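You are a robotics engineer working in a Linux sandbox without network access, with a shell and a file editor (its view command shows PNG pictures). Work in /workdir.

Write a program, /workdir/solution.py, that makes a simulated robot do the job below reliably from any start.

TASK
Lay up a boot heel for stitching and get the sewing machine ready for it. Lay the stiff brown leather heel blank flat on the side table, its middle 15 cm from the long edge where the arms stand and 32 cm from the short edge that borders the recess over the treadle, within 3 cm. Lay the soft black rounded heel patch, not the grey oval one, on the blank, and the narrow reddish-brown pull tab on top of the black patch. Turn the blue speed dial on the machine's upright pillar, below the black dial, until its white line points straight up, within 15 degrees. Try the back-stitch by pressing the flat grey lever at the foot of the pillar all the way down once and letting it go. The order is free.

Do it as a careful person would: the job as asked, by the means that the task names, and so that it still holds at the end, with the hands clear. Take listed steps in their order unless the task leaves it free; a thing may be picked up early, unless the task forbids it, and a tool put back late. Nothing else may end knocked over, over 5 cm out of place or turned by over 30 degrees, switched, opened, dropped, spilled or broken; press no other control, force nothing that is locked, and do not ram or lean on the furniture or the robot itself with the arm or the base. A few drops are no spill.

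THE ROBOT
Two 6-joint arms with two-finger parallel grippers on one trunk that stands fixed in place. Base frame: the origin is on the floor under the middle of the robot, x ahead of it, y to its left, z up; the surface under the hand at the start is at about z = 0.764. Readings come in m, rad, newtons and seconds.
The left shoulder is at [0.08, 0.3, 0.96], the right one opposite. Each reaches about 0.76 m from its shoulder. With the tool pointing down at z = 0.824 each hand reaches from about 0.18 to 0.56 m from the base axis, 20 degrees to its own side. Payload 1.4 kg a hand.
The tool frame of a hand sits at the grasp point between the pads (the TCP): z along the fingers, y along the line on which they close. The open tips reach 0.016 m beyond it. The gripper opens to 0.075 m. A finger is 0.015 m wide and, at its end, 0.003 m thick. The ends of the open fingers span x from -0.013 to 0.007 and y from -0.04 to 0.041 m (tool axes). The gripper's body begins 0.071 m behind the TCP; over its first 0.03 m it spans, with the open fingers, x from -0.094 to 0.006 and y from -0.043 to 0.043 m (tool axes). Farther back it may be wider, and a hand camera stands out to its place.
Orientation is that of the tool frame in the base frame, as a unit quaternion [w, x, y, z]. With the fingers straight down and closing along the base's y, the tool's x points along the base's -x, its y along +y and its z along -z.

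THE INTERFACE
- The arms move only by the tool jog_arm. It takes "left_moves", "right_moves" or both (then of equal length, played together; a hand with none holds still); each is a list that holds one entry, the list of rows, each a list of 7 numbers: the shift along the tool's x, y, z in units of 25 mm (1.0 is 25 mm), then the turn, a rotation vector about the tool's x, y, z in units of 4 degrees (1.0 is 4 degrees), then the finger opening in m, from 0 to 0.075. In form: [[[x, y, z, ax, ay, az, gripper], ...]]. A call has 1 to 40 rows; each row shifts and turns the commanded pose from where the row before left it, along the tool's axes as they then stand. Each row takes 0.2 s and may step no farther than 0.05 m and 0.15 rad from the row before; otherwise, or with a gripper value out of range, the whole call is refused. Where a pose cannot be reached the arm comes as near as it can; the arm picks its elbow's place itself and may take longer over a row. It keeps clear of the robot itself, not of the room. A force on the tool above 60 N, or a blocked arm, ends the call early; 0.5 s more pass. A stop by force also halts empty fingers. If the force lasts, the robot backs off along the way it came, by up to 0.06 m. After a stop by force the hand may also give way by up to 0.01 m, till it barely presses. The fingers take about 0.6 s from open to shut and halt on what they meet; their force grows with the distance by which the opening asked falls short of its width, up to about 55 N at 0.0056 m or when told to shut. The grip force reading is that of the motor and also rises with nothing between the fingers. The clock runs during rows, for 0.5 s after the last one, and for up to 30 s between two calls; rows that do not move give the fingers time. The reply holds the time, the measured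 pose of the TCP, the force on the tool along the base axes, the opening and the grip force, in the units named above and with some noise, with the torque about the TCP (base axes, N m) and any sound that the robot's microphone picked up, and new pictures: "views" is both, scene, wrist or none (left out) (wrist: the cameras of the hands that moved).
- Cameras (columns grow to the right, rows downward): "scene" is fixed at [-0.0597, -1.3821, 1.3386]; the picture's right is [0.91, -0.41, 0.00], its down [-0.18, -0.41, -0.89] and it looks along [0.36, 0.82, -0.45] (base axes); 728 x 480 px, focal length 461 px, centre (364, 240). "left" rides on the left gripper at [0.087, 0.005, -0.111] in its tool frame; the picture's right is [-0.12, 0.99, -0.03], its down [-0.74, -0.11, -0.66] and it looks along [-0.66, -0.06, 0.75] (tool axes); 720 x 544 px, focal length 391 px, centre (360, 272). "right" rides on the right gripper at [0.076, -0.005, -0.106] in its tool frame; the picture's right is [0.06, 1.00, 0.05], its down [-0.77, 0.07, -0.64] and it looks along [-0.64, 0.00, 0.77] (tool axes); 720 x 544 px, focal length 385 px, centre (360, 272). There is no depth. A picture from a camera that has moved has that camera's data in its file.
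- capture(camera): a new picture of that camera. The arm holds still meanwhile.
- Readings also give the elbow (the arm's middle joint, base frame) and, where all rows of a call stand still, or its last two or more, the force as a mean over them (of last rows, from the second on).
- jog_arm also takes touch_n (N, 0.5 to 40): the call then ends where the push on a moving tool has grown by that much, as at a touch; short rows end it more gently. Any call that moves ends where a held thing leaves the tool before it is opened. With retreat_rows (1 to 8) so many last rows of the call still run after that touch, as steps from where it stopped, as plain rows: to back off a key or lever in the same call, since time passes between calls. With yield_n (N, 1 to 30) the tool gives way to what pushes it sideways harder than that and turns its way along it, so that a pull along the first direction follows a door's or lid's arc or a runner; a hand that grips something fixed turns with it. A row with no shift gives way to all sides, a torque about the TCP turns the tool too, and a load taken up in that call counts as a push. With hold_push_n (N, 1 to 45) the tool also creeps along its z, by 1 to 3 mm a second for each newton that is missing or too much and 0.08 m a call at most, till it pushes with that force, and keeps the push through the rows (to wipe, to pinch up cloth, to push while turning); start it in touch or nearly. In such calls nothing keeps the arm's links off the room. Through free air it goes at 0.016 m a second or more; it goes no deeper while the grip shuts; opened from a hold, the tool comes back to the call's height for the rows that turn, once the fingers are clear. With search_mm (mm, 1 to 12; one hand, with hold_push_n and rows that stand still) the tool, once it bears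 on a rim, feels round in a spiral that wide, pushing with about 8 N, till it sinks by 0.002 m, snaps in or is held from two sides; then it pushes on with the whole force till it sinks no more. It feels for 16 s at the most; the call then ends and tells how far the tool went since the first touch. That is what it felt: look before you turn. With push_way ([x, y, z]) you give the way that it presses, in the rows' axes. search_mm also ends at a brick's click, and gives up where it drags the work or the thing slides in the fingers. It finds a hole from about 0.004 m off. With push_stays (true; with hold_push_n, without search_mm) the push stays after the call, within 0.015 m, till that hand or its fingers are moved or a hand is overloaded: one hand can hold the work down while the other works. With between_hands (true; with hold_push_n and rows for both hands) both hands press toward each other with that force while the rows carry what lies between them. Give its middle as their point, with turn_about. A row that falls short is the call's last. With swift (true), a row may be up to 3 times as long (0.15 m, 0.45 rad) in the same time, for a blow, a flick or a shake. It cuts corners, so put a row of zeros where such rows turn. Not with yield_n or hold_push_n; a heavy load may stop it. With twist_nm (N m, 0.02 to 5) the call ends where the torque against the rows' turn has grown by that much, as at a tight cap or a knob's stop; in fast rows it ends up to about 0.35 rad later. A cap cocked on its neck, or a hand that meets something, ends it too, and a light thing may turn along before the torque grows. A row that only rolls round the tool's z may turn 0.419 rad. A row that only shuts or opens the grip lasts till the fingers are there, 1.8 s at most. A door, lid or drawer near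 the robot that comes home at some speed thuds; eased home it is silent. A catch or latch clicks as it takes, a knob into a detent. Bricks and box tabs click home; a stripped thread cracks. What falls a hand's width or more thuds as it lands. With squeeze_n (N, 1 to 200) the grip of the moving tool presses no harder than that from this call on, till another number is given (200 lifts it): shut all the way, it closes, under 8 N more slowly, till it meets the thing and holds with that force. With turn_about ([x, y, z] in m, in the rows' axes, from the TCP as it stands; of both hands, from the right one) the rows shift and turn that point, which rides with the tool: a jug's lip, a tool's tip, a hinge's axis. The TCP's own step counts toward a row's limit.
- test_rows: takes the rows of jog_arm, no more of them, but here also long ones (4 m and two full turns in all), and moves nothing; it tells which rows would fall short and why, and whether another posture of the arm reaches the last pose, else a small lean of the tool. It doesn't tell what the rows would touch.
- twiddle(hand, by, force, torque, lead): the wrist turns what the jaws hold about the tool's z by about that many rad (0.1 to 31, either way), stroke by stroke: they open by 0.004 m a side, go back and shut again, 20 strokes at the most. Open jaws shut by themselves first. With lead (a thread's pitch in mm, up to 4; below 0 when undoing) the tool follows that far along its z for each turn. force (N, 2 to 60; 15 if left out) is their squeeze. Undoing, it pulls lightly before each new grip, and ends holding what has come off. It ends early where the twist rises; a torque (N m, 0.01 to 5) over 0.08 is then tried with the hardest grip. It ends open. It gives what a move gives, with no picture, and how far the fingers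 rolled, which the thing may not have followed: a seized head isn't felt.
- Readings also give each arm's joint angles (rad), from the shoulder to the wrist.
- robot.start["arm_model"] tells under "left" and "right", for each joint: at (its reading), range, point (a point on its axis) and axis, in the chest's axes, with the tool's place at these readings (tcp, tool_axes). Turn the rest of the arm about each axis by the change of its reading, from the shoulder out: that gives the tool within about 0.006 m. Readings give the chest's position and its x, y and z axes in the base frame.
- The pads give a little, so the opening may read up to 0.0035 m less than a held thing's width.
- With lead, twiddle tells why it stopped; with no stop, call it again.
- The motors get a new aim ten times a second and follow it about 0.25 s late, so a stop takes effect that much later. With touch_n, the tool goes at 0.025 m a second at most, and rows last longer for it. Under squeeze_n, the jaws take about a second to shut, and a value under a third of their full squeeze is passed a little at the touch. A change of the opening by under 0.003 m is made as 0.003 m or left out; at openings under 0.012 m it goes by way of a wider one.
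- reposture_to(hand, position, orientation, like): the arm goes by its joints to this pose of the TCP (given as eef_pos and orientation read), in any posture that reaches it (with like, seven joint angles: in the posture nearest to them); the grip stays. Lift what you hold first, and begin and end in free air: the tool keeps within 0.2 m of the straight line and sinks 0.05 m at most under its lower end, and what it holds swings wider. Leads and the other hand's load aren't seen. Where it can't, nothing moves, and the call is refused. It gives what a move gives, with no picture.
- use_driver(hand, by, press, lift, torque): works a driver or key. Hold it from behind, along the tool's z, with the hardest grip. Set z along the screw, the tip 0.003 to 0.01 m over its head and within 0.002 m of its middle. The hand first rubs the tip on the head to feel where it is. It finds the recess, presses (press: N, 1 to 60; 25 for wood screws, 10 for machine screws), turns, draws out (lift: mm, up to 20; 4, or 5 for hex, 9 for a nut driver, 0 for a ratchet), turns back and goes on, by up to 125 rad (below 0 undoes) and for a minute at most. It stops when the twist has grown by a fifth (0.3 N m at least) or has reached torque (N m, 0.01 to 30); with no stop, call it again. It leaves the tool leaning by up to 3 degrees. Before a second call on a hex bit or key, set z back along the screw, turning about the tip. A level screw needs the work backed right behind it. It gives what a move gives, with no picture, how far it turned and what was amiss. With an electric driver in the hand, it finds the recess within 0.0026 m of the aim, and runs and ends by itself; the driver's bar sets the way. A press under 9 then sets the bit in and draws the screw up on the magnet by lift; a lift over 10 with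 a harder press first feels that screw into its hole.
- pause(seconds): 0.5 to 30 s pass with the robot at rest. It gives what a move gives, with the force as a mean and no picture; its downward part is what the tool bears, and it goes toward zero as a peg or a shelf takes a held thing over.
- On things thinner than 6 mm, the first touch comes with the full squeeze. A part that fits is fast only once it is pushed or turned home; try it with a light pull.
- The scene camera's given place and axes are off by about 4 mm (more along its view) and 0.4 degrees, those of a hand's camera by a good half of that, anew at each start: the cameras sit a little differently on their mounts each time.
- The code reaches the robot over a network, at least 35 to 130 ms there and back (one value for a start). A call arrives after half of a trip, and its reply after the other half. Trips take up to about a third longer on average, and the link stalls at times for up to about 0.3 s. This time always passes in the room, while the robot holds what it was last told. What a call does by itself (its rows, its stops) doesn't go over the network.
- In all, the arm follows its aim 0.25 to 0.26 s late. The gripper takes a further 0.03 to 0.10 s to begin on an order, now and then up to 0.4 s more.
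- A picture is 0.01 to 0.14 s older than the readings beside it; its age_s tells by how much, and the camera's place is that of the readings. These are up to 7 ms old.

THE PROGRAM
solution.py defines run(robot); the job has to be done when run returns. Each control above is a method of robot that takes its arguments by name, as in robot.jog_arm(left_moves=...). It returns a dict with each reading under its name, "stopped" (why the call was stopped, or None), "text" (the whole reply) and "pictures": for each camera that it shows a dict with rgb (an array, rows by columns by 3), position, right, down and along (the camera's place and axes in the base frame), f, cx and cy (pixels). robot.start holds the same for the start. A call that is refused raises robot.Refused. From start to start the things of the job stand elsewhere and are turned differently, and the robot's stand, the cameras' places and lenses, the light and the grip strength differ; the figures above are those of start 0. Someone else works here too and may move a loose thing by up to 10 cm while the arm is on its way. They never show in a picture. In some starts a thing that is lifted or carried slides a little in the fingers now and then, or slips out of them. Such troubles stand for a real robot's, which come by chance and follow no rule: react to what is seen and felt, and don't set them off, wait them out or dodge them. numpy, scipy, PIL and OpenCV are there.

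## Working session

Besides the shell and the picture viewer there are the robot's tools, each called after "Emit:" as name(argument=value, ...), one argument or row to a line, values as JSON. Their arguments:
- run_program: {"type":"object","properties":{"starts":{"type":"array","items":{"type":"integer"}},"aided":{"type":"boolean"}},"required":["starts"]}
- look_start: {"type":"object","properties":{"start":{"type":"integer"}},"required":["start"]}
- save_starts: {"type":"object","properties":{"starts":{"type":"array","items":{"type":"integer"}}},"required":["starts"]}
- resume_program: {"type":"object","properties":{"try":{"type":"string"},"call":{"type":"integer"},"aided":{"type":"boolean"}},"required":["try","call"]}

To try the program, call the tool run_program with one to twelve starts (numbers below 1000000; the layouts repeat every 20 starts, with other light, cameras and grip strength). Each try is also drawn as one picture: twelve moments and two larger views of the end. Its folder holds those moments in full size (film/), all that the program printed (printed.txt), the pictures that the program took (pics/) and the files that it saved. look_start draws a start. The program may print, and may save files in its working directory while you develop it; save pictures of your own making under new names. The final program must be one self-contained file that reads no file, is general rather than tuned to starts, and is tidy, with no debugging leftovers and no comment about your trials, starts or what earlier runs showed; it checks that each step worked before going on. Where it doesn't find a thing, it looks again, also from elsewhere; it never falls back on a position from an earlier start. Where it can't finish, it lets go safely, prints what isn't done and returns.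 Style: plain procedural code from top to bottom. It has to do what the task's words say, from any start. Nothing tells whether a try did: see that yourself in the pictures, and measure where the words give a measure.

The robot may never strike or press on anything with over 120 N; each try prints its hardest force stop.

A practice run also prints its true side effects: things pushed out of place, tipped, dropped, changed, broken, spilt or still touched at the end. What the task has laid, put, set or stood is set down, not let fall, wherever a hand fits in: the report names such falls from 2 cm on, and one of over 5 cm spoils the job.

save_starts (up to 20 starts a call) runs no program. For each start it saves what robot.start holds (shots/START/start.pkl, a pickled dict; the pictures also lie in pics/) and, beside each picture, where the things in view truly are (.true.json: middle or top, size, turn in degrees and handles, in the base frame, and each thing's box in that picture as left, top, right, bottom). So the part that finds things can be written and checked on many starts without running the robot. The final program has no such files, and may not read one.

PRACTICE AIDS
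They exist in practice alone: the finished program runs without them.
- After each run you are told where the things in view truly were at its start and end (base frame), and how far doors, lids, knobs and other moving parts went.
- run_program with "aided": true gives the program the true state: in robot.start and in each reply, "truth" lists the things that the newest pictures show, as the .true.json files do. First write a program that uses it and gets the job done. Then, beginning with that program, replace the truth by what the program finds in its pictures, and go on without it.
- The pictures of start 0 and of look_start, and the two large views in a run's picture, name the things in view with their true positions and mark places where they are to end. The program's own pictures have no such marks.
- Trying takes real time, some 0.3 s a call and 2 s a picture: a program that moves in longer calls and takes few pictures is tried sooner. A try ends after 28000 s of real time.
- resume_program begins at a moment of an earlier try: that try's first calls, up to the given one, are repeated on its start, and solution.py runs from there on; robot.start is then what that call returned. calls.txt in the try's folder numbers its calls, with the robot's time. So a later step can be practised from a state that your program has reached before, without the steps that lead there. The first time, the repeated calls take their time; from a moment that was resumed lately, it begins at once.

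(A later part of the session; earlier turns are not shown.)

```bash
cd /workdir && cat > dev/s.sh <<'E'
#!/bin/bash
# short summary of runs
for r in "$@"; do echo "### $r"; grep -E "calibrate|corner|lever push|heard|TROUBLE|==|found|!!|touch|resync|^dial|out of reach" $r/out.txt | sed -E 's/found (heel |black |pull )//; s/\[ *[-0-9. ]+\] (-?[0-9.]+) level/\1 lv/; s/[][]//g; s/ +/ /g; s/([ =-])0\./\1./g; s/^calibrate ([0-9, ]+) worst ([0-9.]+).*/cal \1 w\2/; s/^lever push ([0-9]+) travel ([-0-9.]+).* ([-0-9.]+)$/L\1:\2(\3N)/; s/^dial.*angle ([-0-9.]+).*/D\1/; s/ vs seen.*//; s/ fit / /' | tr '\n' ';' | sed 's/;==/\n==/g'; echo; done
E
chmod +x dev/s.sh; dev/s.sh runs/013*
```

```text
### runs/013_start108
cal 7, 4, 3 w4.1;cal 7, 4, 2 w1.6;corner .59 .2 .12 -6.000000000000001 goal .3157 -.2139; blank .78 -4.0 lv 3.0 err -1. 4. -5.0; patch .89 -4.0 lv 3.0 err -2. -1. ; tab .86 -8.0 lv 3.0 err -2. -1. ;cal 11, 7, 3, 2 w5.0;cal 11, 7, 2, 2 w2.6;D55.3;D54.3;D-1.5;L5:5.8(7.1N);L10:22.8(13.1N); !! 57 heard: thud;L15:40.4(19.7N);L20:48.4(26.1N)
== 0 heel blank -> .3157 -.2139 None right lean -9; blank .87 -5.3 lv 7.9 err -1.3 2.3 -5.0;touch -.6; blank .95 -6.4 lv 5.2 err -1.3 -.2 -6.0
== 1 black patch -> .3147 -.2152 heel blank right lean 15; patch .97 -5.2 lv 4.3 err .5 1.8 ;touch -.9; blank .79 -6.3 lv 4.7 err .5 1. -6.0; blank .68 -6.4 lv 4.4 err -1.2 -. -6.0; patch .94 -6.6 lv 9.1 err -2. -.4 
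== 2 pull tab -> .314 -.2164 black patch right lean 12; tab .82 -5.6 lv 4.2 err -1.6 -1.9 ;touch -.4; patch .64 -6.1 lv 8.4 err -.4 1. ; blank .56 -6.4 lv 4.8 err -2. .2 -6.0; patch .70 -6.6 lv 9.4 err -2.2 -.3 ; tab .76 -7.5 lv 12.6 err -2.9 .5 ;
### runs/013_start113
cal 7, 5 w2.1;corner .63 .19 .092 -6.000000000000001 goal .3057 -.2419; blank .70 -4.0 lv 3.0 err -3. 2. -6.0; patch .87 -4.0 lv 3.0 err -1. -1. ; tab .86 -8.0 lv 3.0 err . -1. ;cal 10, 7, 2 w2.7;D54.4;D52.1;D-1.0; !! 54 heard: thud;L5:34.4(8.2N);L10:34.3(11.4N)
== 0 heel blank -> .3057 -.2419 None right lean -24; blank .63 -5.6 lv 4.6 err -4.9 -.2 -6.0;touch -1.2; blank .97 -5.8 lv 3.3 err -2.7 -.2 -6.0
== 1 black patch -> .3083 -.2412 heel blank right lean 9; patch .98 -5.5 lv 2.5 err -1.2 1.5 ;touch -1.1; blank .78 -6.1 lv 4.1 err -1.7 -1.5 -6.0; blank .72 -6.0 lv 2.8 err -2.9 -1.4 -6.0; patch .93 -6.4 lv 8.2 err -3.3 -1.3 
== 2 pull tab -> .3067 -.2443 black patch right lean 9; tab .95 -5.9 lv 2.9 err -.9 -1.3 ;touch -.8; patch .66 -5.9 lv 8.0 err -2.4 -.2 ; blank .64 -6.1 lv 2.3 err -3.2 -1.3 -6.0; patch .73 -6.3 lv 7.8 err -3.4 -1.4 ; tab .85 -6.7 lv 9.6 err -3.2 -.7 ;
### runs/013_start216
cal 6, 7 w1.9;corner .58 .16 .152 1.0 goal .3156 -.1653; blank .56 .0 lv 3.0 err -2. 2. 1.0; patch .93 .0 lv 3.0 err -2. 1. ; tab .92 -180.0 lv 3.0 err . 1. ;cal 9, 11, 2 w2.1;D53.7;D51.3;D-2.8; !! 52 heard: thud;L5:37.2(10.5N);L10:38.7(15.0N)
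== 0 heel blank -> .3156 -.1653 None right lean -24; blank .77 1.0 lv 7.6 err -5.2 -.1 1.0;touch -2.0; blank .96 1.1 lv 6.1 err -2.3 -.2 1.0
== 1 black patch -> .3167 -.1642 heel blank right lean 15; patch .95 1.4 lv 5.7 err -2.8 2.2 ;touch -1.0; blank .81 .8 lv 5.3 err -.9 -1.2 1.0; blank .73 .8 lv 4.1 err -1.4 -1.5 1.0; patch .93 1.1 lv 7.1 err -2.3 -.8 
== 2 pull tab -> .3147 -.1658 black patch right lean 12; tab .95 -179.1 lv 4.4 err -.1 -1. ;touch -1.3; patch .66 1.4 lv 7.2 err -.8 .8 ; blank .61 .8 lv 5.4 err -2. -1.7 1.0; patch .70 1.1 lv 6.2 err -2.2 -1. ; tab .78 -179.2 lv 12.5 err -2.9 -1.8 ;
```

View /workdir/runs/013_start113/film.png

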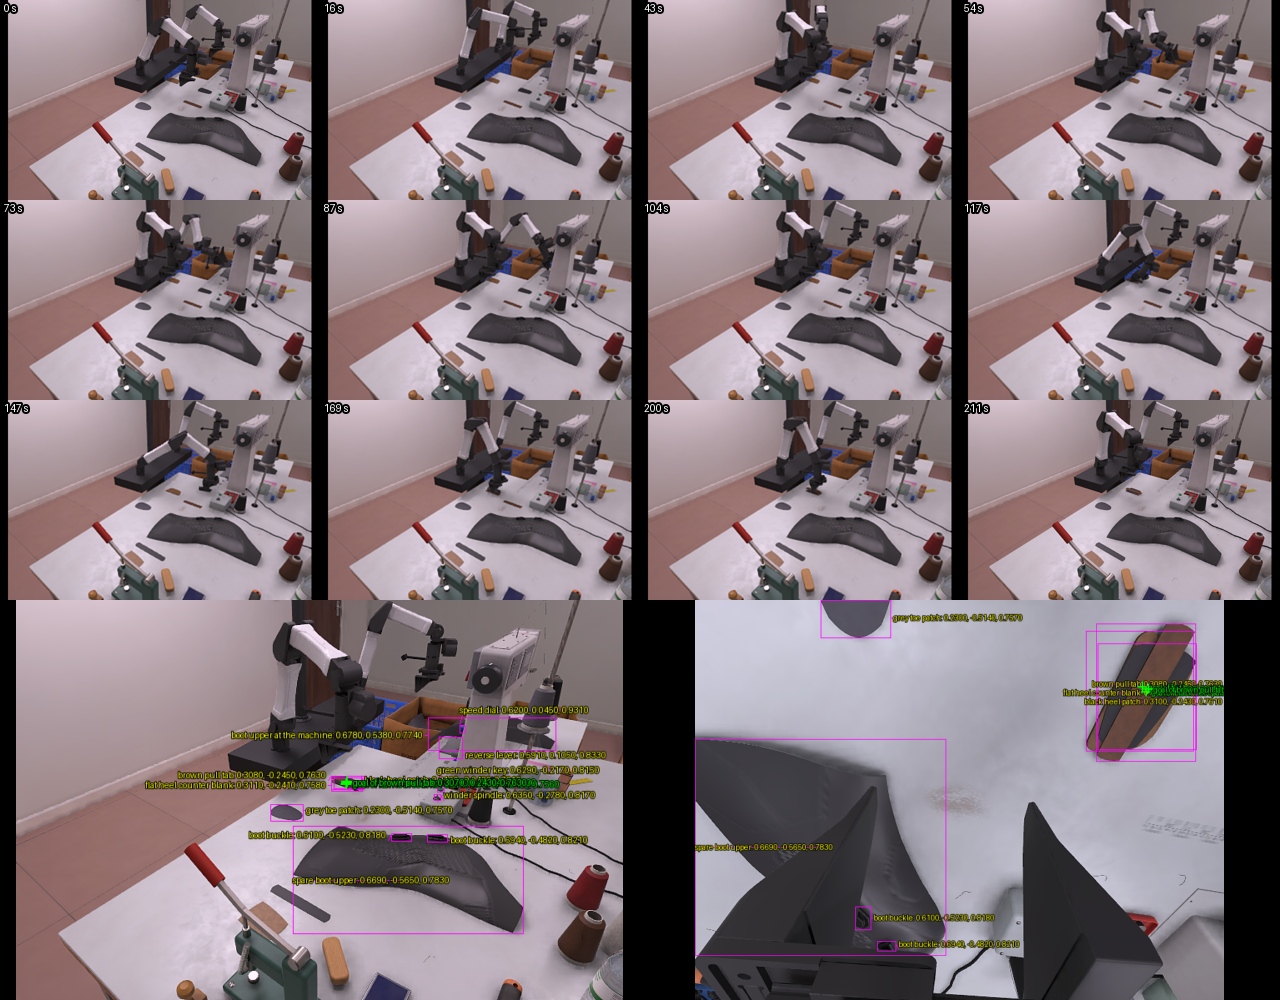

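Emit:
run_program(
  starts=[303,306,314,315,317,305],
  aided=true,
)

```text
start 303: the program ran to its end; ended at 221 s after 122 calls; force stops 0; side effects: none; picture: runs/014_start303/film.png
truly, at the start (base frame, m): speed dial middle [0.658, 0.115, 0.931], turned to 55.0 degrees (shut -60.0, open 60.0); reverse lever middle [0.628, 0.175, 0.832], turned to -0.0 degrees (shut 0.0, open 14.0); flat heel counter blank middle [0.251, -0.101, 0.757], turned -5.0 degrees; front of the side table top [0.295, -0.573, 0.756], turned -95.0 degrees; black heel patch middle [0.542, -0.051, 0.756], its own corners [[0.501, -0.018, 0.756], [0.497, -0.077, 0.756], [0.584, -0.076, 0.756], [0.587, -0.033, 0.756]], 100% lying open; brown pull tab middle [0.536, -0.261, 0.756], its own corners [[0.474, -0.243, 0.756], [0.472, -0.27, 0.756], [0.597, -0.28, 0.756], [0.599, -0.253, 0.756]], 100% lying open; grey toe patch middle [0.28, -0.452, 0.756], its own corners [[0.237, -0.419, 0.756], [0.237, -0.485, 0.756], [0.323, -0.474, 0.756], [0.322, -0.429, 0.756]], 100% lying open; winder spindle middle [0.68, -0.207, 0.817], turned to 0.0 degrees (shut 0.0, open 360.0); boot buckle middle [0.66, -0.453, 0.818], turned -58.0 degrees; stitch length dial middle [0.659, 0.145, 1.016], turned to 0.0 degrees (shut -60.0, open 60.0); boot buckle middle [0.743, -0.41, 0.821], turned -74.0 degrees; spare boot upper middle [0.72, -0.493, 0.783], its own corners [[0.471, -0.425, 0.761], [0.46, -0.673, 0.757], [0.969, -0.569, 0.757], [0.859, -0.357, 0.756]], 93% lying open; red bobbin middle [0.671, -0.076, 0.764], turned -92.0 degrees; power switch middle [0.64, 0.104, 1.118], turned to 12.0 degrees (shut -12.0, open 12.0); grey bobbin middle [0.673, -0.038, 0.764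], turned -92.0 degrees; knee lifter middle [0.617, 0.237, 0.555], turned to -0.0 degrees (shut 0.0, open 14.0)
truly, at the end (base frame, m): speed dial middle [0.658, 0.115, 0.931], turned to -2.0 degrees (shut -60.0, open 60.0); reverse lever middle [0.628, 0.175, 0.832], turned to -0.0 degrees (shut 0.0, open 14.0); flat heel counter blank middle [0.355, -0.169, 0.757], turned -1.0 degrees; front of the side table top [0.295, -0.573, 0.756], turned -95.0 degrees; black heel patch middle [0.355, -0.171, 0.761], its own corners [[0.312, -0.141, 0.76], [0.312, -0.2, 0.76], [0.398, -0.193, 0.76], [0.398, -0.149, 0.76]], 100% lying open; brown pull tab middle [0.354, -0.17, 0.762], its own corners [[0.292, -0.156, 0.762], [0.292, -0.182, 0.762], [0.417, -0.184, 0.762], [0.417, -0.157, 0.762]], 100% lying open; grey toe patch middle [0.28, -0.452, 0.756], its own corners [[0.237, -0.419, 0.756], [0.237, -0.485, 0.756], [0.323, -0.474, 0.756], [0.322, -0.429, 0.756]], 100% lying open; boot buckle middle [0.66, -0.453, 0.818], turned -58.0 degrees; hook cover middle [0.729, 0.463, 0.921], turned to -0.0 degrees (shut 0.0, open 120.0); spare boot upper middle [0.72, -0.493, 0.783], its own corners [[0.471, -0.425, 0.761], [0.46, -0.673, 0.757], [0.969, -0.569, 0.757], [0.859, -0.357, 0.756]], 93% lying open; black buckle strap middle [0.528, -0.742, 0.756], its own corners [[0.448, -0.722, 0.756], [0.446, -0.75, 0.756], [0.607, -0.761, 0.756], [0.609, -0.736, 0.756]], 100% lying open; stitch length dial middle [0.659, 0.145, 1.016], turned to 0.0 degrees (shut -60.0, open 60.0); boot buckle middle [0.743, -0.41, 0.821], turned -74.0 degrees; boot upper at the machine middle [0.706, 0.609, 0.773], its own corners [[0.48, 0.682, 0.701], [0.457, 0.431, 0.715], [0.952, 0.528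, 0.76], [0.846, 0.743, 0.756]], 93% lying open
truly, parts that move: speed dial turns from -60 (shut) to 60 (open) degrees: 55 at the start, -2 to 55 on the way, -2 at the end; reverse lever turns from 0 (shut) to 14 (open) degrees: -0 at the start, -0 to 14 on the way, -0 at the end; winder spindle turns from 0 (shut) to 360 (open) degrees: 0 at the start, 0 to 0 on the way, 0 at the end; stitch length dial turns from -60 (shut) to 60 (open) degrees: 0 at the start, 0 to 0 on the way, 0 at the end; power switch turns from -12 (shut) to 12 (open) degrees: 12 at the start, 12 to 12 on the way, 12 at the end; knee lifter turns from 0 (shut) to 14 (open) degrees: -0 at the start, -0 to -0 on the way, -0 at the end; green winder key slides from 0 (shut) to 2 (open) mm: -0 at the start, -0 to -0 on the way, -0 at the end; handwheel turns from 0 (shut) to 360 (open) degrees: 0 at the start, 0 to 0 on the way, 0 at the end
All done.

start 306: the program ran to its end; ended at 265 s after 137 calls; force stops 0; side effects: none; picture: runs/014_start306/film.png
truly, at the start (base frame, m): speed dial middle [0.582, 0.164, 0.943], turned to 55.0 degrees (shut -60.0, open 60.0); reverse lever middle [0.549, 0.222, 0.845], turned to -0.0 degrees (shut 0.0, open 14.0); flat heel counter blank middle [0.251, 0.089, 0.77], turned -1.0 degrees; front of the side table top [0.258, -0.543, 0.768], turned -91.0 degrees; black heel patch middle [0.476, -0.008, 0.769], its own corners [[0.433, 0.023, 0.769], [0.432, -0.037, 0.769], [0.519, -0.031, 0.769], [0.52, 0.013, 0.769]], 100% lying open; brown pull tab middle [0.481, -0.218, 0.769], its own corners [[0.419, -0.203, 0.769], [0.418, -0.23, 0.769], [0.543, -0.233, 0.769], [0.544, -0.206, 0.769]], 100% lying open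; grey toe patch middle [0.236, -0.422, 0.769], its own corners [[0.191, -0.392, 0.769], [0.195, -0.458, 0.769], [0.28, -0.442, 0.769], [0.277, -0.397, 0.769]], 100% lying open; boot buckle middle [0.615, -0.403, 0.83], turned -55.0 degrees; stitch length dial middle [0.582, 0.194, 1.028], turned to 0.0 degrees (shut -60.0, open 60.0); green winder key middle [0.612, -0.096, 0.827], slid to -0.0 (shut 0.0, open 0.002); spare boot upper middle [0.678, -0.44, 0.796], its own corners [[0.425, -0.385, 0.773], [0.428, -0.634, 0.769], [0.93, -0.502, 0.769], [0.809, -0.296, 0.769]], 93% lying open; boot buckle middle [0.696, -0.356, 0.833], turned -71.0 degrees; knee lifter middle [0.535, 0.283, 0.568], turned to -0.0 degrees (shut 0.0, open 14.0); black bobbin middle [0.625, 0.04, 0.777], turned -74.0 degrees; red bobbin middle [0.646, -0.032, 0.777], turned -74.0 degrees; empty bobbin middle [0.665, 0.052, 0.777], turned -74.0 degrees
truly, at the end (base frame, m): speed dial middle [0.582, 0.164, 0.943], turned to -4.4 degrees (shut -60.0, open 60.0); reverse lever middle [0.549, 0.222, 0.845], turned to -0.0 degrees (shut 0.0, open 14.0); flat heel counter blank middle [0.288, -0.144, 0.77], turned -1.0 degrees; front of the side table top [0.258, -0.543, 0.768], turned -91.0 degrees; black heel patch middle [0.287, -0.144, 0.773], its own corners [[0.244, -0.114, 0.773], [0.243, -0.173, 0.773], [0.33, -0.167, 0.773], [0.331, -0.124, 0.773]], 100% lying open; brown pull tab middle [0.286, -0.145, 0.775], its own corners [[0.224, -0.13, 0.775], [0.223, -0.157, 0.775], [0.348, -0.161, 0.774], [0.349, -0.134, 0.775]], 100% lying open; grey toe patch middle [0.236, -0.422, 0.769], its own corners [[0.191, -0.392, 0.769], [0.195, -0.458, 0.769], [0.28, -0.442, 0.769], [0.277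, -0.397, 0.769]], 100% lying open; boot buckle middle [0.615, -0.403, 0.83], turned -55.0 degrees; stitch length dial middle [0.582, 0.194, 1.028], turned to 0.0 degrees (shut -60.0, open 60.0); spare boot upper middle [0.678, -0.44, 0.796], its own corners [[0.425, -0.385, 0.773], [0.428, -0.634, 0.769], [0.93, -0.502, 0.769], [0.809, -0.296, 0.769]], 93% lying open; black buckle strap middle [0.499, -0.699, 0.769], its own corners [[0.419, -0.683, 0.769], [0.418, -0.711, 0.769], [0.579, -0.714, 0.769], [0.58, -0.688, 0.769]], 100% lying open; boot upper at the machine middle [0.604, 0.66, 0.786], its own corners [[0.374, 0.72, 0.713], [0.364, 0.469, 0.727], [0.854, 0.592, 0.772], [0.736, 0.802, 0.769]], 93% lying open; boot buckle middle [0.696, -0.356, 0.833], turned -71.0 degrees; tan test scrap middle [0.467, -0.788, 0.769], its own corners [[0.426, -0.746, 0.769], [0.416, -0.818, 0.769], [0.508, -0.825, 0.769], [0.516, -0.763, 0.769]], 100% lying open; green winder key middle [0.612, -0.096, 0.827], slid to -0.0 (shut 0.0, open 0.002)
truly, parts that move: speed dial turns from -60 (shut) to 60 (open) degrees: 55 at the start, -4.4 to 55 on the way, -4.4 at the end; reverse lever turns from 0 (shut) to 14 (open) degrees: -0 at the start, -0 to 14 on the way, -0 at the end; stitch length dial turns from -60 (shut) to 60 (open) degrees: 0 at the start, 0 to 0 on the way, 0 at the end; green winder key slides from 0 (shut) to 2 (open) mm: -0 at the start, -0 to -0 on the way, -0 at the end; knee lifter turns from 0 (shut) to 14 (open) degrees: -0 at the start, -0 to -0 on the way, -0 at the end; handwheel turns from 0 (shut) to 360 (open) degrees: 0 at the start, 0 to 0 on the way, 0 at the end; winder spindle turns from 0 (shut) to 360 (open) degrees: 0 at the start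, 0 to 0 on the way, 0 at the end; hook cover turns from 0 (shut) to 120 (open) degrees: -0 at the start, -0 to -0 on the way, -0 at the end
All done.

start 314: the program ran to its end; ended at 216 s after 112 calls; force stops 0; side effects: none; picture: runs/014_start314/film.png
truly, at the start (base frame, m): speed dial middle [0.648, 0.179, 0.93], turned to 55.0 degrees (shut -60.0, open 60.0); reverse lever middle [0.613, 0.235, 0.832], turned to -0.0 degrees (shut 0.0, open 14.0); flat heel counter blank middle [0.267, -0.047, 0.757], turned 1.0 degrees; front of the side table top [0.354, -0.542, 0.755], turned -89.0 degrees; black heel patch middle [0.549, 0.002, 0.756], its own corners [[0.505, 0.031, 0.756], [0.506, -0.029, 0.756], [0.593, -0.019, 0.756], [0.592, 0.025, 0.756]], 100% lying open; brown pull tab middle [0.563, -0.208, 0.756], its own corners [[0.5, -0.196, 0.756], [0.501, -0.222, 0.756], [0.626, -0.22, 0.756], [0.625, -0.193, 0.756]], 100% lying open; grey toe patch middle [0.327, -0.422, 0.756], its own corners [[0.281, -0.394, 0.756], [0.288, -0.46, 0.756], [0.371, -0.44, 0.756], [0.367, -0.395, 0.756]], 100% lying open; stitch length dial middle [0.647, 0.209, 1.015], turned to 0.0 degrees (shut -60.0, open 60.0); boot buckle middle [0.705, -0.387, 0.817], turned -53.0 degrees; thread tension nut middle [0.623, 0.508, 1.051], turned to 0.0 degrees (shut -90.0, open 90.0); power switch middle [0.631, 0.165, 1.117], turned to 12.0 degrees (shut -12.0, open 12.0); blue pre-tension knob middle [0.623, 0.461, 1.123], turned to 0.0 degrees (shut -90.0, open 90.0); hook cover middle [0.686, 0.531, 0.92], turned to -0.0 degrees (shut 0.0, open 120.0); green winder key middle [0.689, -0.081, 0.814], slid to -0.0 (shut 0.0, open 0.002);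 black bobbin middle [0.658, 0.066, 0.764], turned -107.0 degrees; spare boot upper middle [0.769, -0.421, 0.783], its own corners [[0.514, -0.377, 0.76], [0.527, -0.626, 0.756], [1.024, -0.473, 0.756], [0.894, -0.272, 0.756]], 93% lying open
truly, at the end (base frame, m): speed dial middle [0.648, 0.179, 0.93], turned to -3.4 degrees (shut -60.0, open 60.0); reverse lever middle [0.613, 0.235, 0.832], turned to -0.0 degrees (shut 0.0, open 14.0); flat heel counter blank middle [0.37, -0.138, 0.757], turned 1.0 degrees; front of the side table top [0.354, -0.542, 0.755], turned -89.0 degrees; black heel patch middle [0.37, -0.139, 0.76], its own corners [[0.326, -0.11, 0.76], [0.328, -0.17, 0.76], [0.414, -0.16, 0.76], [0.413, -0.116, 0.76]], 100% lying open; brown pull tab middle [0.373, -0.14, 0.762], its own corners [[0.31, -0.127, 0.762], [0.31, -0.154, 0.762], [0.435, -0.153, 0.761], [0.435, -0.126, 0.761]], 100% lying open; grey toe patch middle [0.327, -0.422, 0.756], its own corners [[0.281, -0.394, 0.756], [0.288, -0.46, 0.756], [0.371, -0.44, 0.756], [0.367, -0.395, 0.756]], 100% lying open; thread tension nut middle [0.623, 0.508, 1.051], turned to 0.0 degrees (shut -90.0, open 90.0); blue pre-tension knob middle [0.623, 0.461, 1.123], turned to 0.0 degrees (shut -90.0, open 90.0); hook cover middle [0.686, 0.531, 0.92], turned to -0.0 degrees (shut 0.0, open 120.0); roller foot middle [0.674, 0.584, 0.951], turned to -0.0 degrees (shut 0.0, open 360.0); stitch length dial middle [0.647, 0.209, 1.015], turned to 0.0 degrees (shut -60.0, open 60.0); boot buckle middle [0.705, -0.387, 0.817], turned -53.0 degrees; black buckle strap middle [0.601, -0.687, 0.756], its own corners [[0.52, -0.675, 0.756], [0.521, -0.703, 0.756], [0.682, -0.699, 0.756], [0.682,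 -0.673, 0.756]], 100% lying open; power switch middle [0.631, 0.165, 1.117], turned to 12.0 degrees (shut -12.0, open 12.0); boot upper at the machine middle [0.648, 0.675, 0.773], its own corners [[0.416, 0.725, 0.7], [0.417, 0.474, 0.714], [0.901, 0.618, 0.759], [0.774, 0.822, 0.756]], 93% lying open
truly, parts that move: speed dial turns from -60 (shut) to 60 (open) degrees: 55 at the start, -3.4 to 55 on the way, -3.4 at the end; reverse lever turns from 0 (shut) to 14 (open) degrees: -0 at the start, -0 to 14 on the way, -0 at the end; stitch length dial turns from -60 (shut) to 60 (open) degrees: 0 at the start, 0 to 0 on the way, 0 at the end; thread tension nut turns from -90 (shut) to 90 (open) degrees: 0 at the start, 0 to 0 on the way, 0 at the end; power switch turns from -12 (shut) to 12 (open) degrees: 12 at the start, 12 to 12 on the way, 12 at the end; blue pre-tension knob turns from -90 (shut) to 90 (open) degrees: 0 at the start, 0 to 0 on the way, 0 at the end; hook cover turns from 0 (shut) to 120 (open) degrees: -0 at the start, -0 to -0 on the way, -0 at the end; green winder key slides from 0 (shut) to 2 (open) mm: -0 at the start, -0 to -0 on the way, -0 at the end
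All done.

start 315: the program ran to its end; ended at 264 s after 138 calls; force stops 1, the hardest at 60 N; side effects: none; picture: runs/014_start315/film.png
truly, at the start (base frame, m): speed dial middle [0.587, 0.142, 0.938], turned to 55.0 degrees (shut -60.0, open 60.0); reverse lever middle [0.558, 0.201, 0.84], turned to -0.0 degrees (shut 0.0, open 14.0); flat heel counter blank middle [0.262, 0.038, 0.765], turned -5.0 degrees; front of the side table top [0.218, -0.543, 0.763], turned -95.0 degrees; black heel patch middle [0.47, -0.023, 0.764], its own corners [[0.429, 0.01, 0.764], [0.424, -0.049, 0.764], [0.511, -0.049, 0.764], [0.515, -0.005, 0.764]], 100% lying open; brown pull tab middle [0.461, -0.233, 0.764], its own corners [[0.4, -0.214, 0.764], [0.398, -0.241, 0.764], [0.522, -0.252, 0.764], [0.524, -0.225, 0.764]], 100% lying open; boot buckle middle [0.583, -0.426, 0.825], turned -59.0 degrees; grey toe patch middle [0.203, -0.421, 0.764], its own corners [[0.161, -0.388, 0.764], [0.161, -0.454, 0.764], [0.246, -0.444, 0.764], [0.246, -0.399, 0.764]], 100% lying open; stitch length dial middle [0.589, 0.172, 1.023], turned to 0.0 degrees (shut -60.0, open 60.0); boot buckle middle [0.667, -0.384, 0.829], turned -75.0 degrees; spare boot upper middle [0.643, -0.467, 0.791], its own corners [[0.394, -0.397, 0.768], [0.381, -0.645, 0.764], [0.891, -0.546, 0.764], [0.783, -0.332, 0.764]], 93% lying open; red bobbin middle [0.594, -0.059, 0.772], turned -100.0 degrees; white bobbin middle [0.635, -0.066, 0.772], turned -100.0 degrees; knee lifter middle [0.547, 0.264, 0.563], turned to -0.0 degrees (shut 0.0, open 14.0); grey bobbin middle [0.6, -0.021, 0.772], turned -100.0 degrees; black bobbin middle [0.607, 0.016, 0.772], turned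 -100.0 degrees
truly, at the end (base frame, m): speed dial middle [0.587, 0.142, 0.938], turned to -5.4 degrees (shut -60.0, open 60.0); reverse lever middle [0.558, 0.201, 0.84], turned to -0.0 degrees (shut 0.0, open 14.0); flat heel counter blank middle [0.271, -0.146, 0.765], turned -6.0 degrees; front of the side table top [0.218, -0.543, 0.763], turned -95.0 degrees; black heel patch middle [0.268, -0.148, 0.768], its own corners [[0.228, -0.114, 0.768], [0.222, -0.173, 0.768], [0.309, -0.175, 0.768], [0.313, -0.131, 0.768]], 100% lying open; brown pull tab middle [0.266, -0.149, 0.77], its own corners [[0.206, -0.128, 0.77], [0.203, -0.155, 0.77], [0.327, -0.17, 0.77], [0.33, -0.143, 0.77]], 100% lying open; grey toe patch middle [0.203, -0.421, 0.764], its own corners [[0.161, -0.388, 0.764], [0.161, -0.454, 0.764], [0.246, -0.444, 0.764], [0.246, -0.399, 0.764]], 100% lying open; boot buckle middle [0.583, -0.426, 0.825], turned -59.0 degrees; spare boot upper middle [0.643, -0.467, 0.791], its own corners [[0.394, -0.397, 0.768], [0.381, -0.645, 0.764], [0.891, -0.546, 0.764], [0.783, -0.332, 0.764]], 93% lying open; boot buckle middle [0.667, -0.384, 0.829], turned -75.0 degrees; black buckle strap middle [0.448, -0.714, 0.764], its own corners [[0.369, -0.693, 0.764], [0.367, -0.721, 0.764], [0.527, -0.734, 0.764], [0.53, -0.708, 0.764]], 100% lying open; stitch length dial middle [0.589, 0.172, 1.023], turned to 0.0 degrees (shut -60.0, open 60.0); boot upper at the machine middle [0.64, 0.636, 0.781], its own corners [[0.415, 0.71, 0.709], [0.389, 0.46, 0.722], [0.886, 0.552, 0.768], [0.781, 0.768, 0.764]], 93% lying open; tan test scrap middle [0.41, -0.801, 0.764], its own corners [[0.372, -0.756, 0.764], [0.358, -0.828, 0.764], [0.45, -0.841, 0.764],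 [0.462, -0.779, 0.764]], 100% lying open
truly, parts that move: speed dial turns from -60 (shut) to 60 (open) degrees: 55 at the start, -5.4 to 55 on the way, -5.4 at the end; reverse lever turns from 0 (shut) to 14 (open) degrees: -0 at the start, -0 to 14 on the way, -0 at the end; stitch length dial turns from -60 (shut) to 60 (open) degrees: 0 at the start, 0 to 0 on the way, 0 at the end; knee lifter turns from 0 (shut) to 14 (open) degrees: -0 at the start, -0 to -0 on the way, -0 at the end; winder spindle turns from 0 (shut) to 360 (open) degrees: 0 at the start, 0 to 0 on the way, 0 at the end; green winder key slides from 0 (shut) to 2 (open) mm: -0 at the start, -0 to -0 on the way, -0 at the end; handwheel turns from 0 (shut) to 360 (open) degrees: 0 at the start, 0 to 0 on the way, 0 at the end; power switch turns from -12 (shut) to 12 (open) degrees: 12 at the start, 12 to 12 on the way, 12 at the end
All done.

start 317: the program ran to its end; ended at 246 s after 117 calls; force stops 0; side effects: none; picture: runs/014_start317/film.png
truly, at the start (base frame, m): speed dial middle [0.573, 0.231, 0.927], turned to 55.0 degrees (shut -60.0, open 60.0); reverse lever middle [0.535, 0.286, 0.829], turned to -0.0 degrees (shut 0.0, open 14.0); flat heel counter blank middle [0.365, 0.15, 0.754], turned 4.0 degrees; front of the side table top [0.314, -0.502, 0.752], turned -86.0 degrees; black heel patch middle [0.483, 0.05, 0.753], its own corners [[0.438, 0.077, 0.753], [0.442, 0.018, 0.753], [0.528, 0.031, 0.753], [0.525, 0.075, 0.753]], 100% lying open; brown pull tab middle [0.507, -0.159, 0.753], its own corners [[0.444, -0.15, 0.753], [0.445, -0.176, 0.753], [0.57, -0.168, 0.753], [0.568, -0.141, 0.753]], 100% lying open; grey toe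 patch middle [0.281, -0.384, 0.753], its own corners [[0.234, -0.358, 0.753], [0.244, -0.424, 0.753], [0.327, -0.4, 0.753], [0.32, -0.356, 0.753]], 100% lying open; stitch length dial middle [0.57, 0.261, 1.012], turned to 0.0 degrees (shut -60.0, open 60.0); boot buckle middle [0.658, -0.33, 0.814], turned -50.0 degrees; power switch middle [0.557, 0.217, 1.115], turned to 12.0 degrees (shut -12.0, open 12.0); spare boot upper middle [0.723, -0.361, 0.78], its own corners [[0.466, -0.33, 0.757], [0.492, -0.578, 0.753], [0.98, -0.401, 0.753], [0.841, -0.207, 0.753]], 93% lying open; black bobbin middle [0.643, 0.113, 0.761], turned -78.0 degrees; winder spindle middle [0.642, -0.085, 0.813], turned to 0.0 degrees (shut 0.0, open 360.0); boot buckle middle [0.734, -0.276, 0.817], turned -66.0 degrees; empty bobbin middle [0.684, 0.122, 0.761], turned -78.0 degrees; grey bobbin middle [0.651, 0.076, 0.761], turned -78.0 degrees
truly, at the end (base frame, m): speed dial middle [0.573, 0.231, 0.927], turned to -5.0 degrees (shut -60.0, open 60.0); reverse lever middle [0.535, 0.286, 0.829], turned to -0.0 degrees (shut 0.0, open 14.0); flat heel counter blank middle [0.309, -0.098, 0.754], turned 3.0 degrees; front of the side table top [0.314, -0.502, 0.752], turned -86.0 degrees; black heel patch middle [0.308, -0.096, 0.757], its own corners [[0.264, -0.068, 0.757], [0.266, -0.127, 0.757], [0.352, -0.117, 0.757], [0.351, -0.073, 0.757]], 100% lying open; brown pull tab middle [0.307, -0.097, 0.759], its own corners [[0.244, -0.086, 0.759], [0.245, -0.113, 0.759], [0.37, -0.109, 0.759], [0.369, -0.082, 0.759]], 100% lying open; grey toe patch middle [0.281, -0.384, 0.753], its own corners [[0.234, -0.358, 0.753], [0.244, -0.424, 0.753], [0.327, -0.4, 0.753], [0.32, -0.356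, 0.753]], 100% lying open; stitch length dial middle [0.57, 0.261, 1.012], turned to 0.0 degrees (shut -60.0, open 60.0); power switch middle [0.557, 0.217, 1.115], turned to 12.0 degrees (shut -12.0, open 12.0); boot buckle middle [0.658, -0.33, 0.814], turned -50.0 degrees; black buckle strap middle [0.569, -0.636, 0.753], its own corners [[0.487, -0.627, 0.753], [0.489, -0.655, 0.753], [0.65, -0.643, 0.753], [0.648, -0.618, 0.753]], 100% lying open; boot buckle middle [0.481, 0.759, 0.803], turned -52.0 degrees; boot upper at the machine middle [0.55, 0.727, 0.77], its own corners [[0.315, 0.766, 0.697], [0.328, 0.515, 0.711], [0.805, 0.682, 0.757], [0.668, 0.88, 0.753]], 93% lying open; spare boot upper middle [0.723, -0.361, 0.78], its own corners [[0.466, -0.33, 0.757], [0.492, -0.578, 0.753], [0.98, -0.401, 0.753], [0.841, -0.207, 0.753]], 93% lying open; tan test scrap middle [0.545, -0.728, 0.753], its own corners [[0.5, -0.689, 0.753], [0.497, -0.762, 0.753], [0.59, -0.761, 0.753], [0.592, -0.698, 0.753]], 100% lying open; handwheel middle [0.636, 0.162, 1.127], turned to 0.0 degrees (shut 0.0, open 360.0)
truly, parts that move: speed dial turns from -60 (shut) to 60 (open) degrees: 55 at the start, -5 to 55 on the way, -5 at the end; reverse lever turns from 0 (shut) to 14 (open) degrees: -0 at the start, -0 to 14 on the way, -0 at the end; stitch length dial turns from -60 (shut) to 60 (open) degrees: 0 at the start, 0 to 0 on the way, 0 at the end; power switch turns from -12 (shut) to 12 (open) degrees: 12 at the start, 12 to 12 on the way, 12 at the end; winder spindle turns from 0 (shut) to 360 (open) degrees: 0 at the start, 0 to 0 on the way, 0 at the end; green winder key slides from 0 (shut) to 2 (open) mm: -0 at the start, -0 to -0 on the way, -0 at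 the end; handwheel turns from 0 (shut) to 360 (open) degrees: 0 at the start, 0 to 0 on the way, 0 at the end; hook cover turns from 0 (shut) to 120 (open) degrees: -0 at the start, -0 to -0 on the way, -0 at the end
All done.

start 305: the program ran to its end; ended at 219 s after 109 calls; force stops 0; side effects: none; picture: runs/014_start305/film.png
truly, at the start (base frame, m): speed dial middle [0.641, 0.188, 0.938], turned to 55.0 degrees (shut -60.0, open 60.0); reverse lever middle [0.603, 0.242, 0.84], turned to -0.0 degrees (shut 0.0, open 14.0); flat heel counter blank middle [0.419, 0.01, 0.765], turned 3.0 degrees; front of the side table top [0.378, -0.545, 0.763], turned -87.0 degrees; black heel patch middle [0.55, 0.007, 0.764], its own corners [[0.505, 0.034, 0.764], [0.508, -0.025, 0.764], [0.594, -0.012, 0.764], [0.592, 0.031, 0.764]], 100% lying open; brown pull tab middle [0.572, -0.202, 0.764], its own corners [[0.509, -0.193, 0.764], [0.511, -0.219, 0.764], [0.636, -0.212, 0.764], [0.634, -0.185, 0.764]], 100% lying open; grey toe patch middle [0.345, -0.426, 0.764], its own corners [[0.298, -0.4, 0.764], [0.308, -0.465, 0.764], [0.391, -0.442, 0.764], [0.384, -0.398, 0.764]], 100% lying open; stitch length dial middle [0.639, 0.217, 1.023], turned to 0.0 degrees (shut -60.0, open 60.0); boot buckle middle [0.722, -0.375, 0.825], turned -50.0 degrees; power switch middle [0.625, 0.174, 1.126], turned to 12.0 degrees (shut -12.0, open 12.0); hook cover middle [0.664, 0.542, 0.928], turned to -0.0 degrees (shut 0.0, open 120.0); knee lifter middle [0.584, 0.302, 0.563], turned to -0.0 degrees (shut 0.0, open 14.0); green winder key middle [0.693, -0.07, 0.822], slid to -0.0 (shut 0.0, open 0.002); black bobbin middle [0.685, 0.071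, 0.772], turned -87.0 degrees; spare boot upper middle [0.787, -0.406, 0.791], its own corners [[0.531, -0.374, 0.768], [0.555, -0.621, 0.764], [1.044, -0.447, 0.764], [0.906, -0.252, 0.764]], 93% lying open; boot buckle middle [0.799, -0.321, 0.829], turned -66.0 degrees
truly, at the end (base frame, m): speed dial middle [0.641, 0.188, 0.938], turned to -2.5 degrees (shut -60.0, open 60.0); reverse lever middle [0.603, 0.242, 0.84], turned to -0.0 degrees (shut 0.0, open 14.0); flat heel counter blank middle [0.376, -0.146, 0.765], turned 4.0 degrees; front of the side table top [0.378, -0.545, 0.763], turned -87.0 degrees; black heel patch middle [0.376, -0.148, 0.768], its own corners [[0.331, -0.121, 0.768], [0.335, -0.18, 0.768], [0.421, -0.167, 0.768], [0.418, -0.123, 0.768]], 100% lying open; brown pull tab middle [0.374, -0.15, 0.77], its own corners [[0.311, -0.141, 0.77], [0.312, -0.168, 0.77], [0.437, -0.159, 0.77], [0.435, -0.132, 0.77]], 100% lying open; grey toe patch middle [0.345, -0.426, 0.764], its own corners [[0.298, -0.4, 0.764], [0.308, -0.465, 0.764], [0.391, -0.442, 0.764], [0.384, -0.398, 0.764]], 100% lying open; hook cover middle [0.664, 0.542, 0.928], turned to -0.0 degrees (shut 0.0, open 120.0); stitch length dial middle [0.639, 0.217, 1.023], turned to 0.0 degrees (shut -60.0, open 60.0); boot buckle middle [0.553, 0.716, 0.814], turned -52.0 degrees; boot upper at the machine middle [0.621, 0.684, 0.781], its own corners [[0.386, 0.724, 0.709], [0.398, 0.473, 0.722], [0.876, 0.637, 0.768], [0.74, 0.836, 0.764]], 93% lying open; boot buckle middle [0.722, -0.375, 0.825], turned -50.0 degrees; power switch middle [0.625, 0.174, 1.126], turned to 12.0 degrees (shut -12.0, open 12.0); black buckle strap middle [0.631, -0.68, 0.764], its own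 corners [[0.55, -0.67, 0.764], [0.552, -0.699, 0.764], [0.712, -0.688, 0.764], [0.711, -0.662, 0.764]], 100% lying open
truly, parts that move: speed dial turns from -60 (shut) to 60 (open) degrees: 55 at the start, -2.5 to 55 on the way, -2.5 at the end; reverse lever turns from 0 (shut) to 14 (open) degrees: -0 at the start, -0 to 14 on the way, -0 at the end; stitch length dial turns from -60 (shut) to 60 (open) degrees: 0 at the start, 0 to 0 on the way, 0 at the end; power switch turns from -12 (shut) to 12 (open) degrees: 12 at the start, 12 to 12 on the way, 12 at the end; hook cover turns from 0 (shut) to 120 (open) degrees: -0 at the start, -0 to -0 on the way, -0 at the end; knee lifter turns from 0 (shut) to 14 (open) degrees: -0 at the start, -0 to -0 on the way, -0 at the end; green winder key slides from 0 (shut) to 2 (open) mm: -0 at the start, -0 to -0 on the way, -0 at the end; winder spindle turns from 0 (shut) to 360 (open) degrees: 0 at the start, 0 to 0 on the way, 0 at the end
All done.
```

```bash
cd /workdir; dev/s.sh runs/014*
```

```text
### runs/014_start303
cal 5, 7 w2.7;corner .67 .222 .156 -4.0 goal .3493 -.1737; blank .58 -4.0 lv 3.0 err -5. 3. -5.0; patch .90 -4.0 lv 3.0 err -2. 1. ; tab .89 -4.0 lv 3.0 err . 1. ;cal 8, 11, 2 w3.0;D53.4;D52.2;D-2.0;L5:3.9(8.1N);L10:17.3(13.1N);L15:30.9(17.4N); !! 61 heard: thud;L20:41.6(23.5N);L25:50.0(29.6N)
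== 0 heel blank -> .3493 -.1737 None right lean -21; blank .63 -3.9 lv 7.1 err -5.2 -.1 -5.0;touch -.4; blank 1.00 -.5 lv 4.1 err -1.6 .1 -1.0
== 1 black patch -> .3534 -.1689 heel blank right lean 24; patch .98 -3.9 lv 5.6 err -2.2 2.7 ;touch -.3; blank .78 -.7 lv 5.6 err -.6 -1.3 -1.0; blank .72 -.6 lv 3.5 err -.9 -1.1 -1.0; patch .91 -.1 lv 9.3 err -2.5 -1.1 
== 2 pull tab -> .3525 -.1711 black patch right lean 24; tab .89 -4.2 lv 3.5 err -.4 -1.2 ;touch .3; patch .55 -.0 lv 8.3 err -1. .3 ; blank .61 -.8 lv 3.1 err -.8 -1.1 -1.0; patch .69 .1 lv 9.1 err -2. -.3 ; tab .90 -180.4 lv 9.9 err -1.8 -.5 ;
### runs/014_start305
cal 6, 5, 2 w1.8;corner .71 .206 .164 4.0 goal .378 -.1448; blank .90 4.0 lv 3.0 err 1. 2. 3.0; patch .91 4.0 lv 3.0 err . -1. ; tab .86 -176.0 lv 3.0 err 2. . ;cal 9, 9, 4 w2.4;D55.5;D54.0;D-2.8; !! 52 heard: thud;L5:39.7(9.0N);L10:40.7(15.3N)
== 0 heel blank -> .378 -.1448 None right lean 9; blank .91 3.5 lv 7.1 err -.5 2.9 3.0;touch -1.7; blank .99 3.7 lv 4.8 err 1.4 -.7 4.0
== 1 black patch -> .3774 -.1467 heel blank right lean 27; patch .93 3.5 lv 6.9 err -1.9 2.2 ;touch -1.1; blank .83 3.4 lv 5.6 err .7 -.5 4.0; blank .74 3.9 lv 4.3 err 1.2 -.6 4.0; patch .92 3.8 lv 9.4 err .6 .1 
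== 2 pull tab -> .3766 -.1479 black patch right lean 24; tab .90 -176.8 lv 4.5 err 1.5 -1.6 ;touch -.5; patch .63 3.9 lv 8.2 err 1.1 1.8 ; blank .62 3.7 lv 4.0 err 1.1 -.9 4.0; patch .71 3.9 lv 9.4 err .3 -.3 ; tab .85 -176.4 lv 10.1 err .1 -.5 ;
### runs/014_start306
cal 6, 4, 2 w2.0;corner .57 .148 .18 -2.0 goal .2867 -.145 ; blank .71 .0 lv 3.0 err -3. 1. -1.0; patch .82 .0 lv 3.0 err . -. ; tab .77 -180.0 lv 3.0 err -1. . ;cal 9, 8, 2, 2 w4.0;D54.9;D52.9;D-3.6;L5:12.0(8.5N);L10:32.6(15.7N); !! 60 heard: thud;L15:40.3(20.6N);L20:47.6(26.6N)
== 0 heel blank -> .2867 -.145 None right lean -18; blank .93 -1.5 lv 5.3 err -3.9 1.1 -1.0;touch -.7; blank .99 -1.9 lv 2.6 err -2. -.9 -1.0
== 1 black patch -> .4222 .0103 None right lean 21; patch 1.00 -1.3 lv 3.4 err -1.2 2.6 ;touch .1; patch 1.00 -3.2 lv 2.8 err .3 .2 
== 2 black patch -> .286 -.1449 heel blank right lean 3; patch 1.00 -3.0 lv 3.5 err -.3 .7 ;touch -1.0; blank .78 -1.8 lv 2.2 err -.2 -.2 -1.0; blank .73 -1.6 lv 1.6 err -2.4 -1.1 -1.0; patch .95 -1.7 lv 7.6 err -2.5 -1.4 
== 3 pull tab -> .2845 -.1454 black patch right lean 3; tab .85 -181.8 lv .6 err .8 -1. ;touch -2.0; patch .65 -1.1 lv 7.7 err -1.4 .8 ; blank .61 -1.8 lv 1.1 err -2.1 -.9 -1.0; patch .73 -1.8 lv 7.9 err -2. -1.2 ; tab .79 -2.5 lv 8.2 err -2.6 -1.1 ;
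### runs/014_start314
cal 6, 6 w2.1;corner .66 .21 .178 1.0 goal .3656 -.1393; blank .62 .0 lv 3.0 err -5. 3. 1.0; patch .86 .0 lv 3.0 err -3. 2. ; tab .89 -180.0 lv 3.0 err -1. 2. ;cal 10, 10, 2 w3.1;D54.3;D53.5;D-3.2; !! 52 heard: thud;L5:35.7(10.2N);L10:36.6(13.0N)
== 0 heel blank -> .3656 -.1393 None right lean -18; blank .72 1.4 lv 7.7 err -6.8 1.2 1.0;touch -1.0; blank .97 1.2 lv 4.8 err -1.8 1.8 1.0
== 1 black patch -> .3682 -.1362 heel blank right lean 27; patch .95 1.6 lv 5.8 err -4.7 5.2 ;touch -1.3; blank .81 .9 lv 5.7 err -2.3 .4 1.0; blank .74 .9 lv 4.0 err -1.8 .1 1.0; patch .93 1.4 lv 8.0 err -2.3 .6 
== 2 pull tab -> .3687 -.1384 black patch right lean 24; tab .96 -178.8 lv 3.2 err -.8 1.2 ;touch -.7; patch .64 1.4 lv 8.3 err -2.6 2.8 ; blank .62 .8 lv 4.2 err -2.1 .5 1.0; patch .72 1.9 lv 8.0 err -1.6 .9 ; tab .85 -179.5 lv 11.0 err -2.9 .5 ;
### runs/014_start315
cal 4, 4, 2 w3.1;corner .57 .158 .19 -7.0 goal .2679 -.1459; blank .68 -8.0 lv 3.0 err 2. 4. -5.0; patch .83 -8.0 lv 3.0 err 2. -3. ; tab .91 -8.0 lv 3.0 err -1. -1. ;cal 5, 7, 2, 2 w3.0;D55.8;D55.2;D-2.5; !! 49 heard: thud stopped in row 1 (left hand): the force on the tool passed its limit at 60 N (the readings are from after the stop); the commanded pose is now the measured one;#52 resync p= .3296 -.4205 .9494 dp=.1 .2 .3 dr= .1 -. -.1 F=-.5 .5 -.2 gap=.0751 gf=.1;#53 resync p=.5336 .2762 .9042 dp=-.6 1. -1.6 dr=-.1 .2 . F=-1.6 .2 -1.2 gap=.0749 gf=.1; !! 60 heard: thud;L5:46.2(17.7N);L10:47.7(22.2N)
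== 0 heel blank -> .2679 -.1459 None right lean -18; blank .92 -5.8 lv 7.4 err -1.3 1.1 -5.0;touch -.8; blank .83 -7.4 lv 5.1 err -1.5 -1.2 -6.0
== 1 black patch -> .4164 -.0029 None right lean 18; patch .80 -5.8 lv 5.0 err -.1 1.2 ;touch -1.2; patch 1.01 -7.7 lv 5.5 err 1.6 -.6 
== 2 black patch -> .2695 -.1472 heel blank right lean -3; patch 1.00 -7.6 lv 5.3 err 1.1 -.7 ;touch -1.5; blank .75 -7.4 lv 4.1 err .2 -.5 -6.0; blank .61 -7.7 lv 3.3 err -.9 -1. -6.0; patch .75 -7.5 lv 10.4 err -1.9 -.7 
== 3 pull tab -> .2661 -.1487 black patch right lean -3; tab .82 -6.0 lv 3.6 err -2.3 -2.3 ;touch -1.2; patch .60 -7.3 lv 9.8 err -1.3 .6 ; blank .55 -7.7 lv 3.2 err -1.1 -.9 -6.0; patch .65 -7.5 lv 10.4 err -1.8 -.7 ; tab .70 -8.1 lv 13.0 err -2.7 -.3 ;
### runs/014_start317
cal 6, 5, 2 w1.1;corner .68 .146 .21 3.0000000000000004 goal .3125 -.1017; blank .87 4.0 lv 3.0 err 5. 2. 4.0; patch .80 4.0 lv 3.0 err 3. -. ; tab .81 -176.0 lv 3.0 err -1. -1. ;cal 9, 9, 3 w2.3;D55.1;D54.2;D-2.3; !! 49 heard: thud;L5:37.7(16.5N);L10:38.9(20.5N)
== 0 heel blank -> .3125 -.1017 None left lean 3; not blank .19 .39 .164 0; blank .93 2.8 lv 6.6 err .7 2.9 4.0
== 1 heel blank -> .3125 -.1017 None left lean 12; blank .96 3.9 lv 3.3 err 1.4 .3 4.0;touch -1.8; blank .97 1.9 lv 2.0 err -1.6 2.4 3.0
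== 2 black patch -> .3074 -.0956 heel blank left lean 9; patch .99 4.2 lv 3.1 err 1.4 -.7 ;touch -.4; blank .70 3.2 lv 4.4 err 1.9 -2.5 3.0; blank .71 1.8 lv 1.9 err -1.2 2.3 3.0; patch .91 .9 lv 9.1 err -1.4 1.3 
== 3 pull tab -> .3066 -.0947 black patch right lean 9; tab .96 -177.4 lv 1.9 err 2.4 -.9 ;touch .5; patch .63 1.3 lv 9.0 err -. 2.3 ; blank .61 1.6 lv 1.6 err -.5 .9 3.0; patch .73 .8 lv 9.2 err -.5 -.1 ; tab .87 -179.6 lv 8.7 err -.4 .1 ;
```

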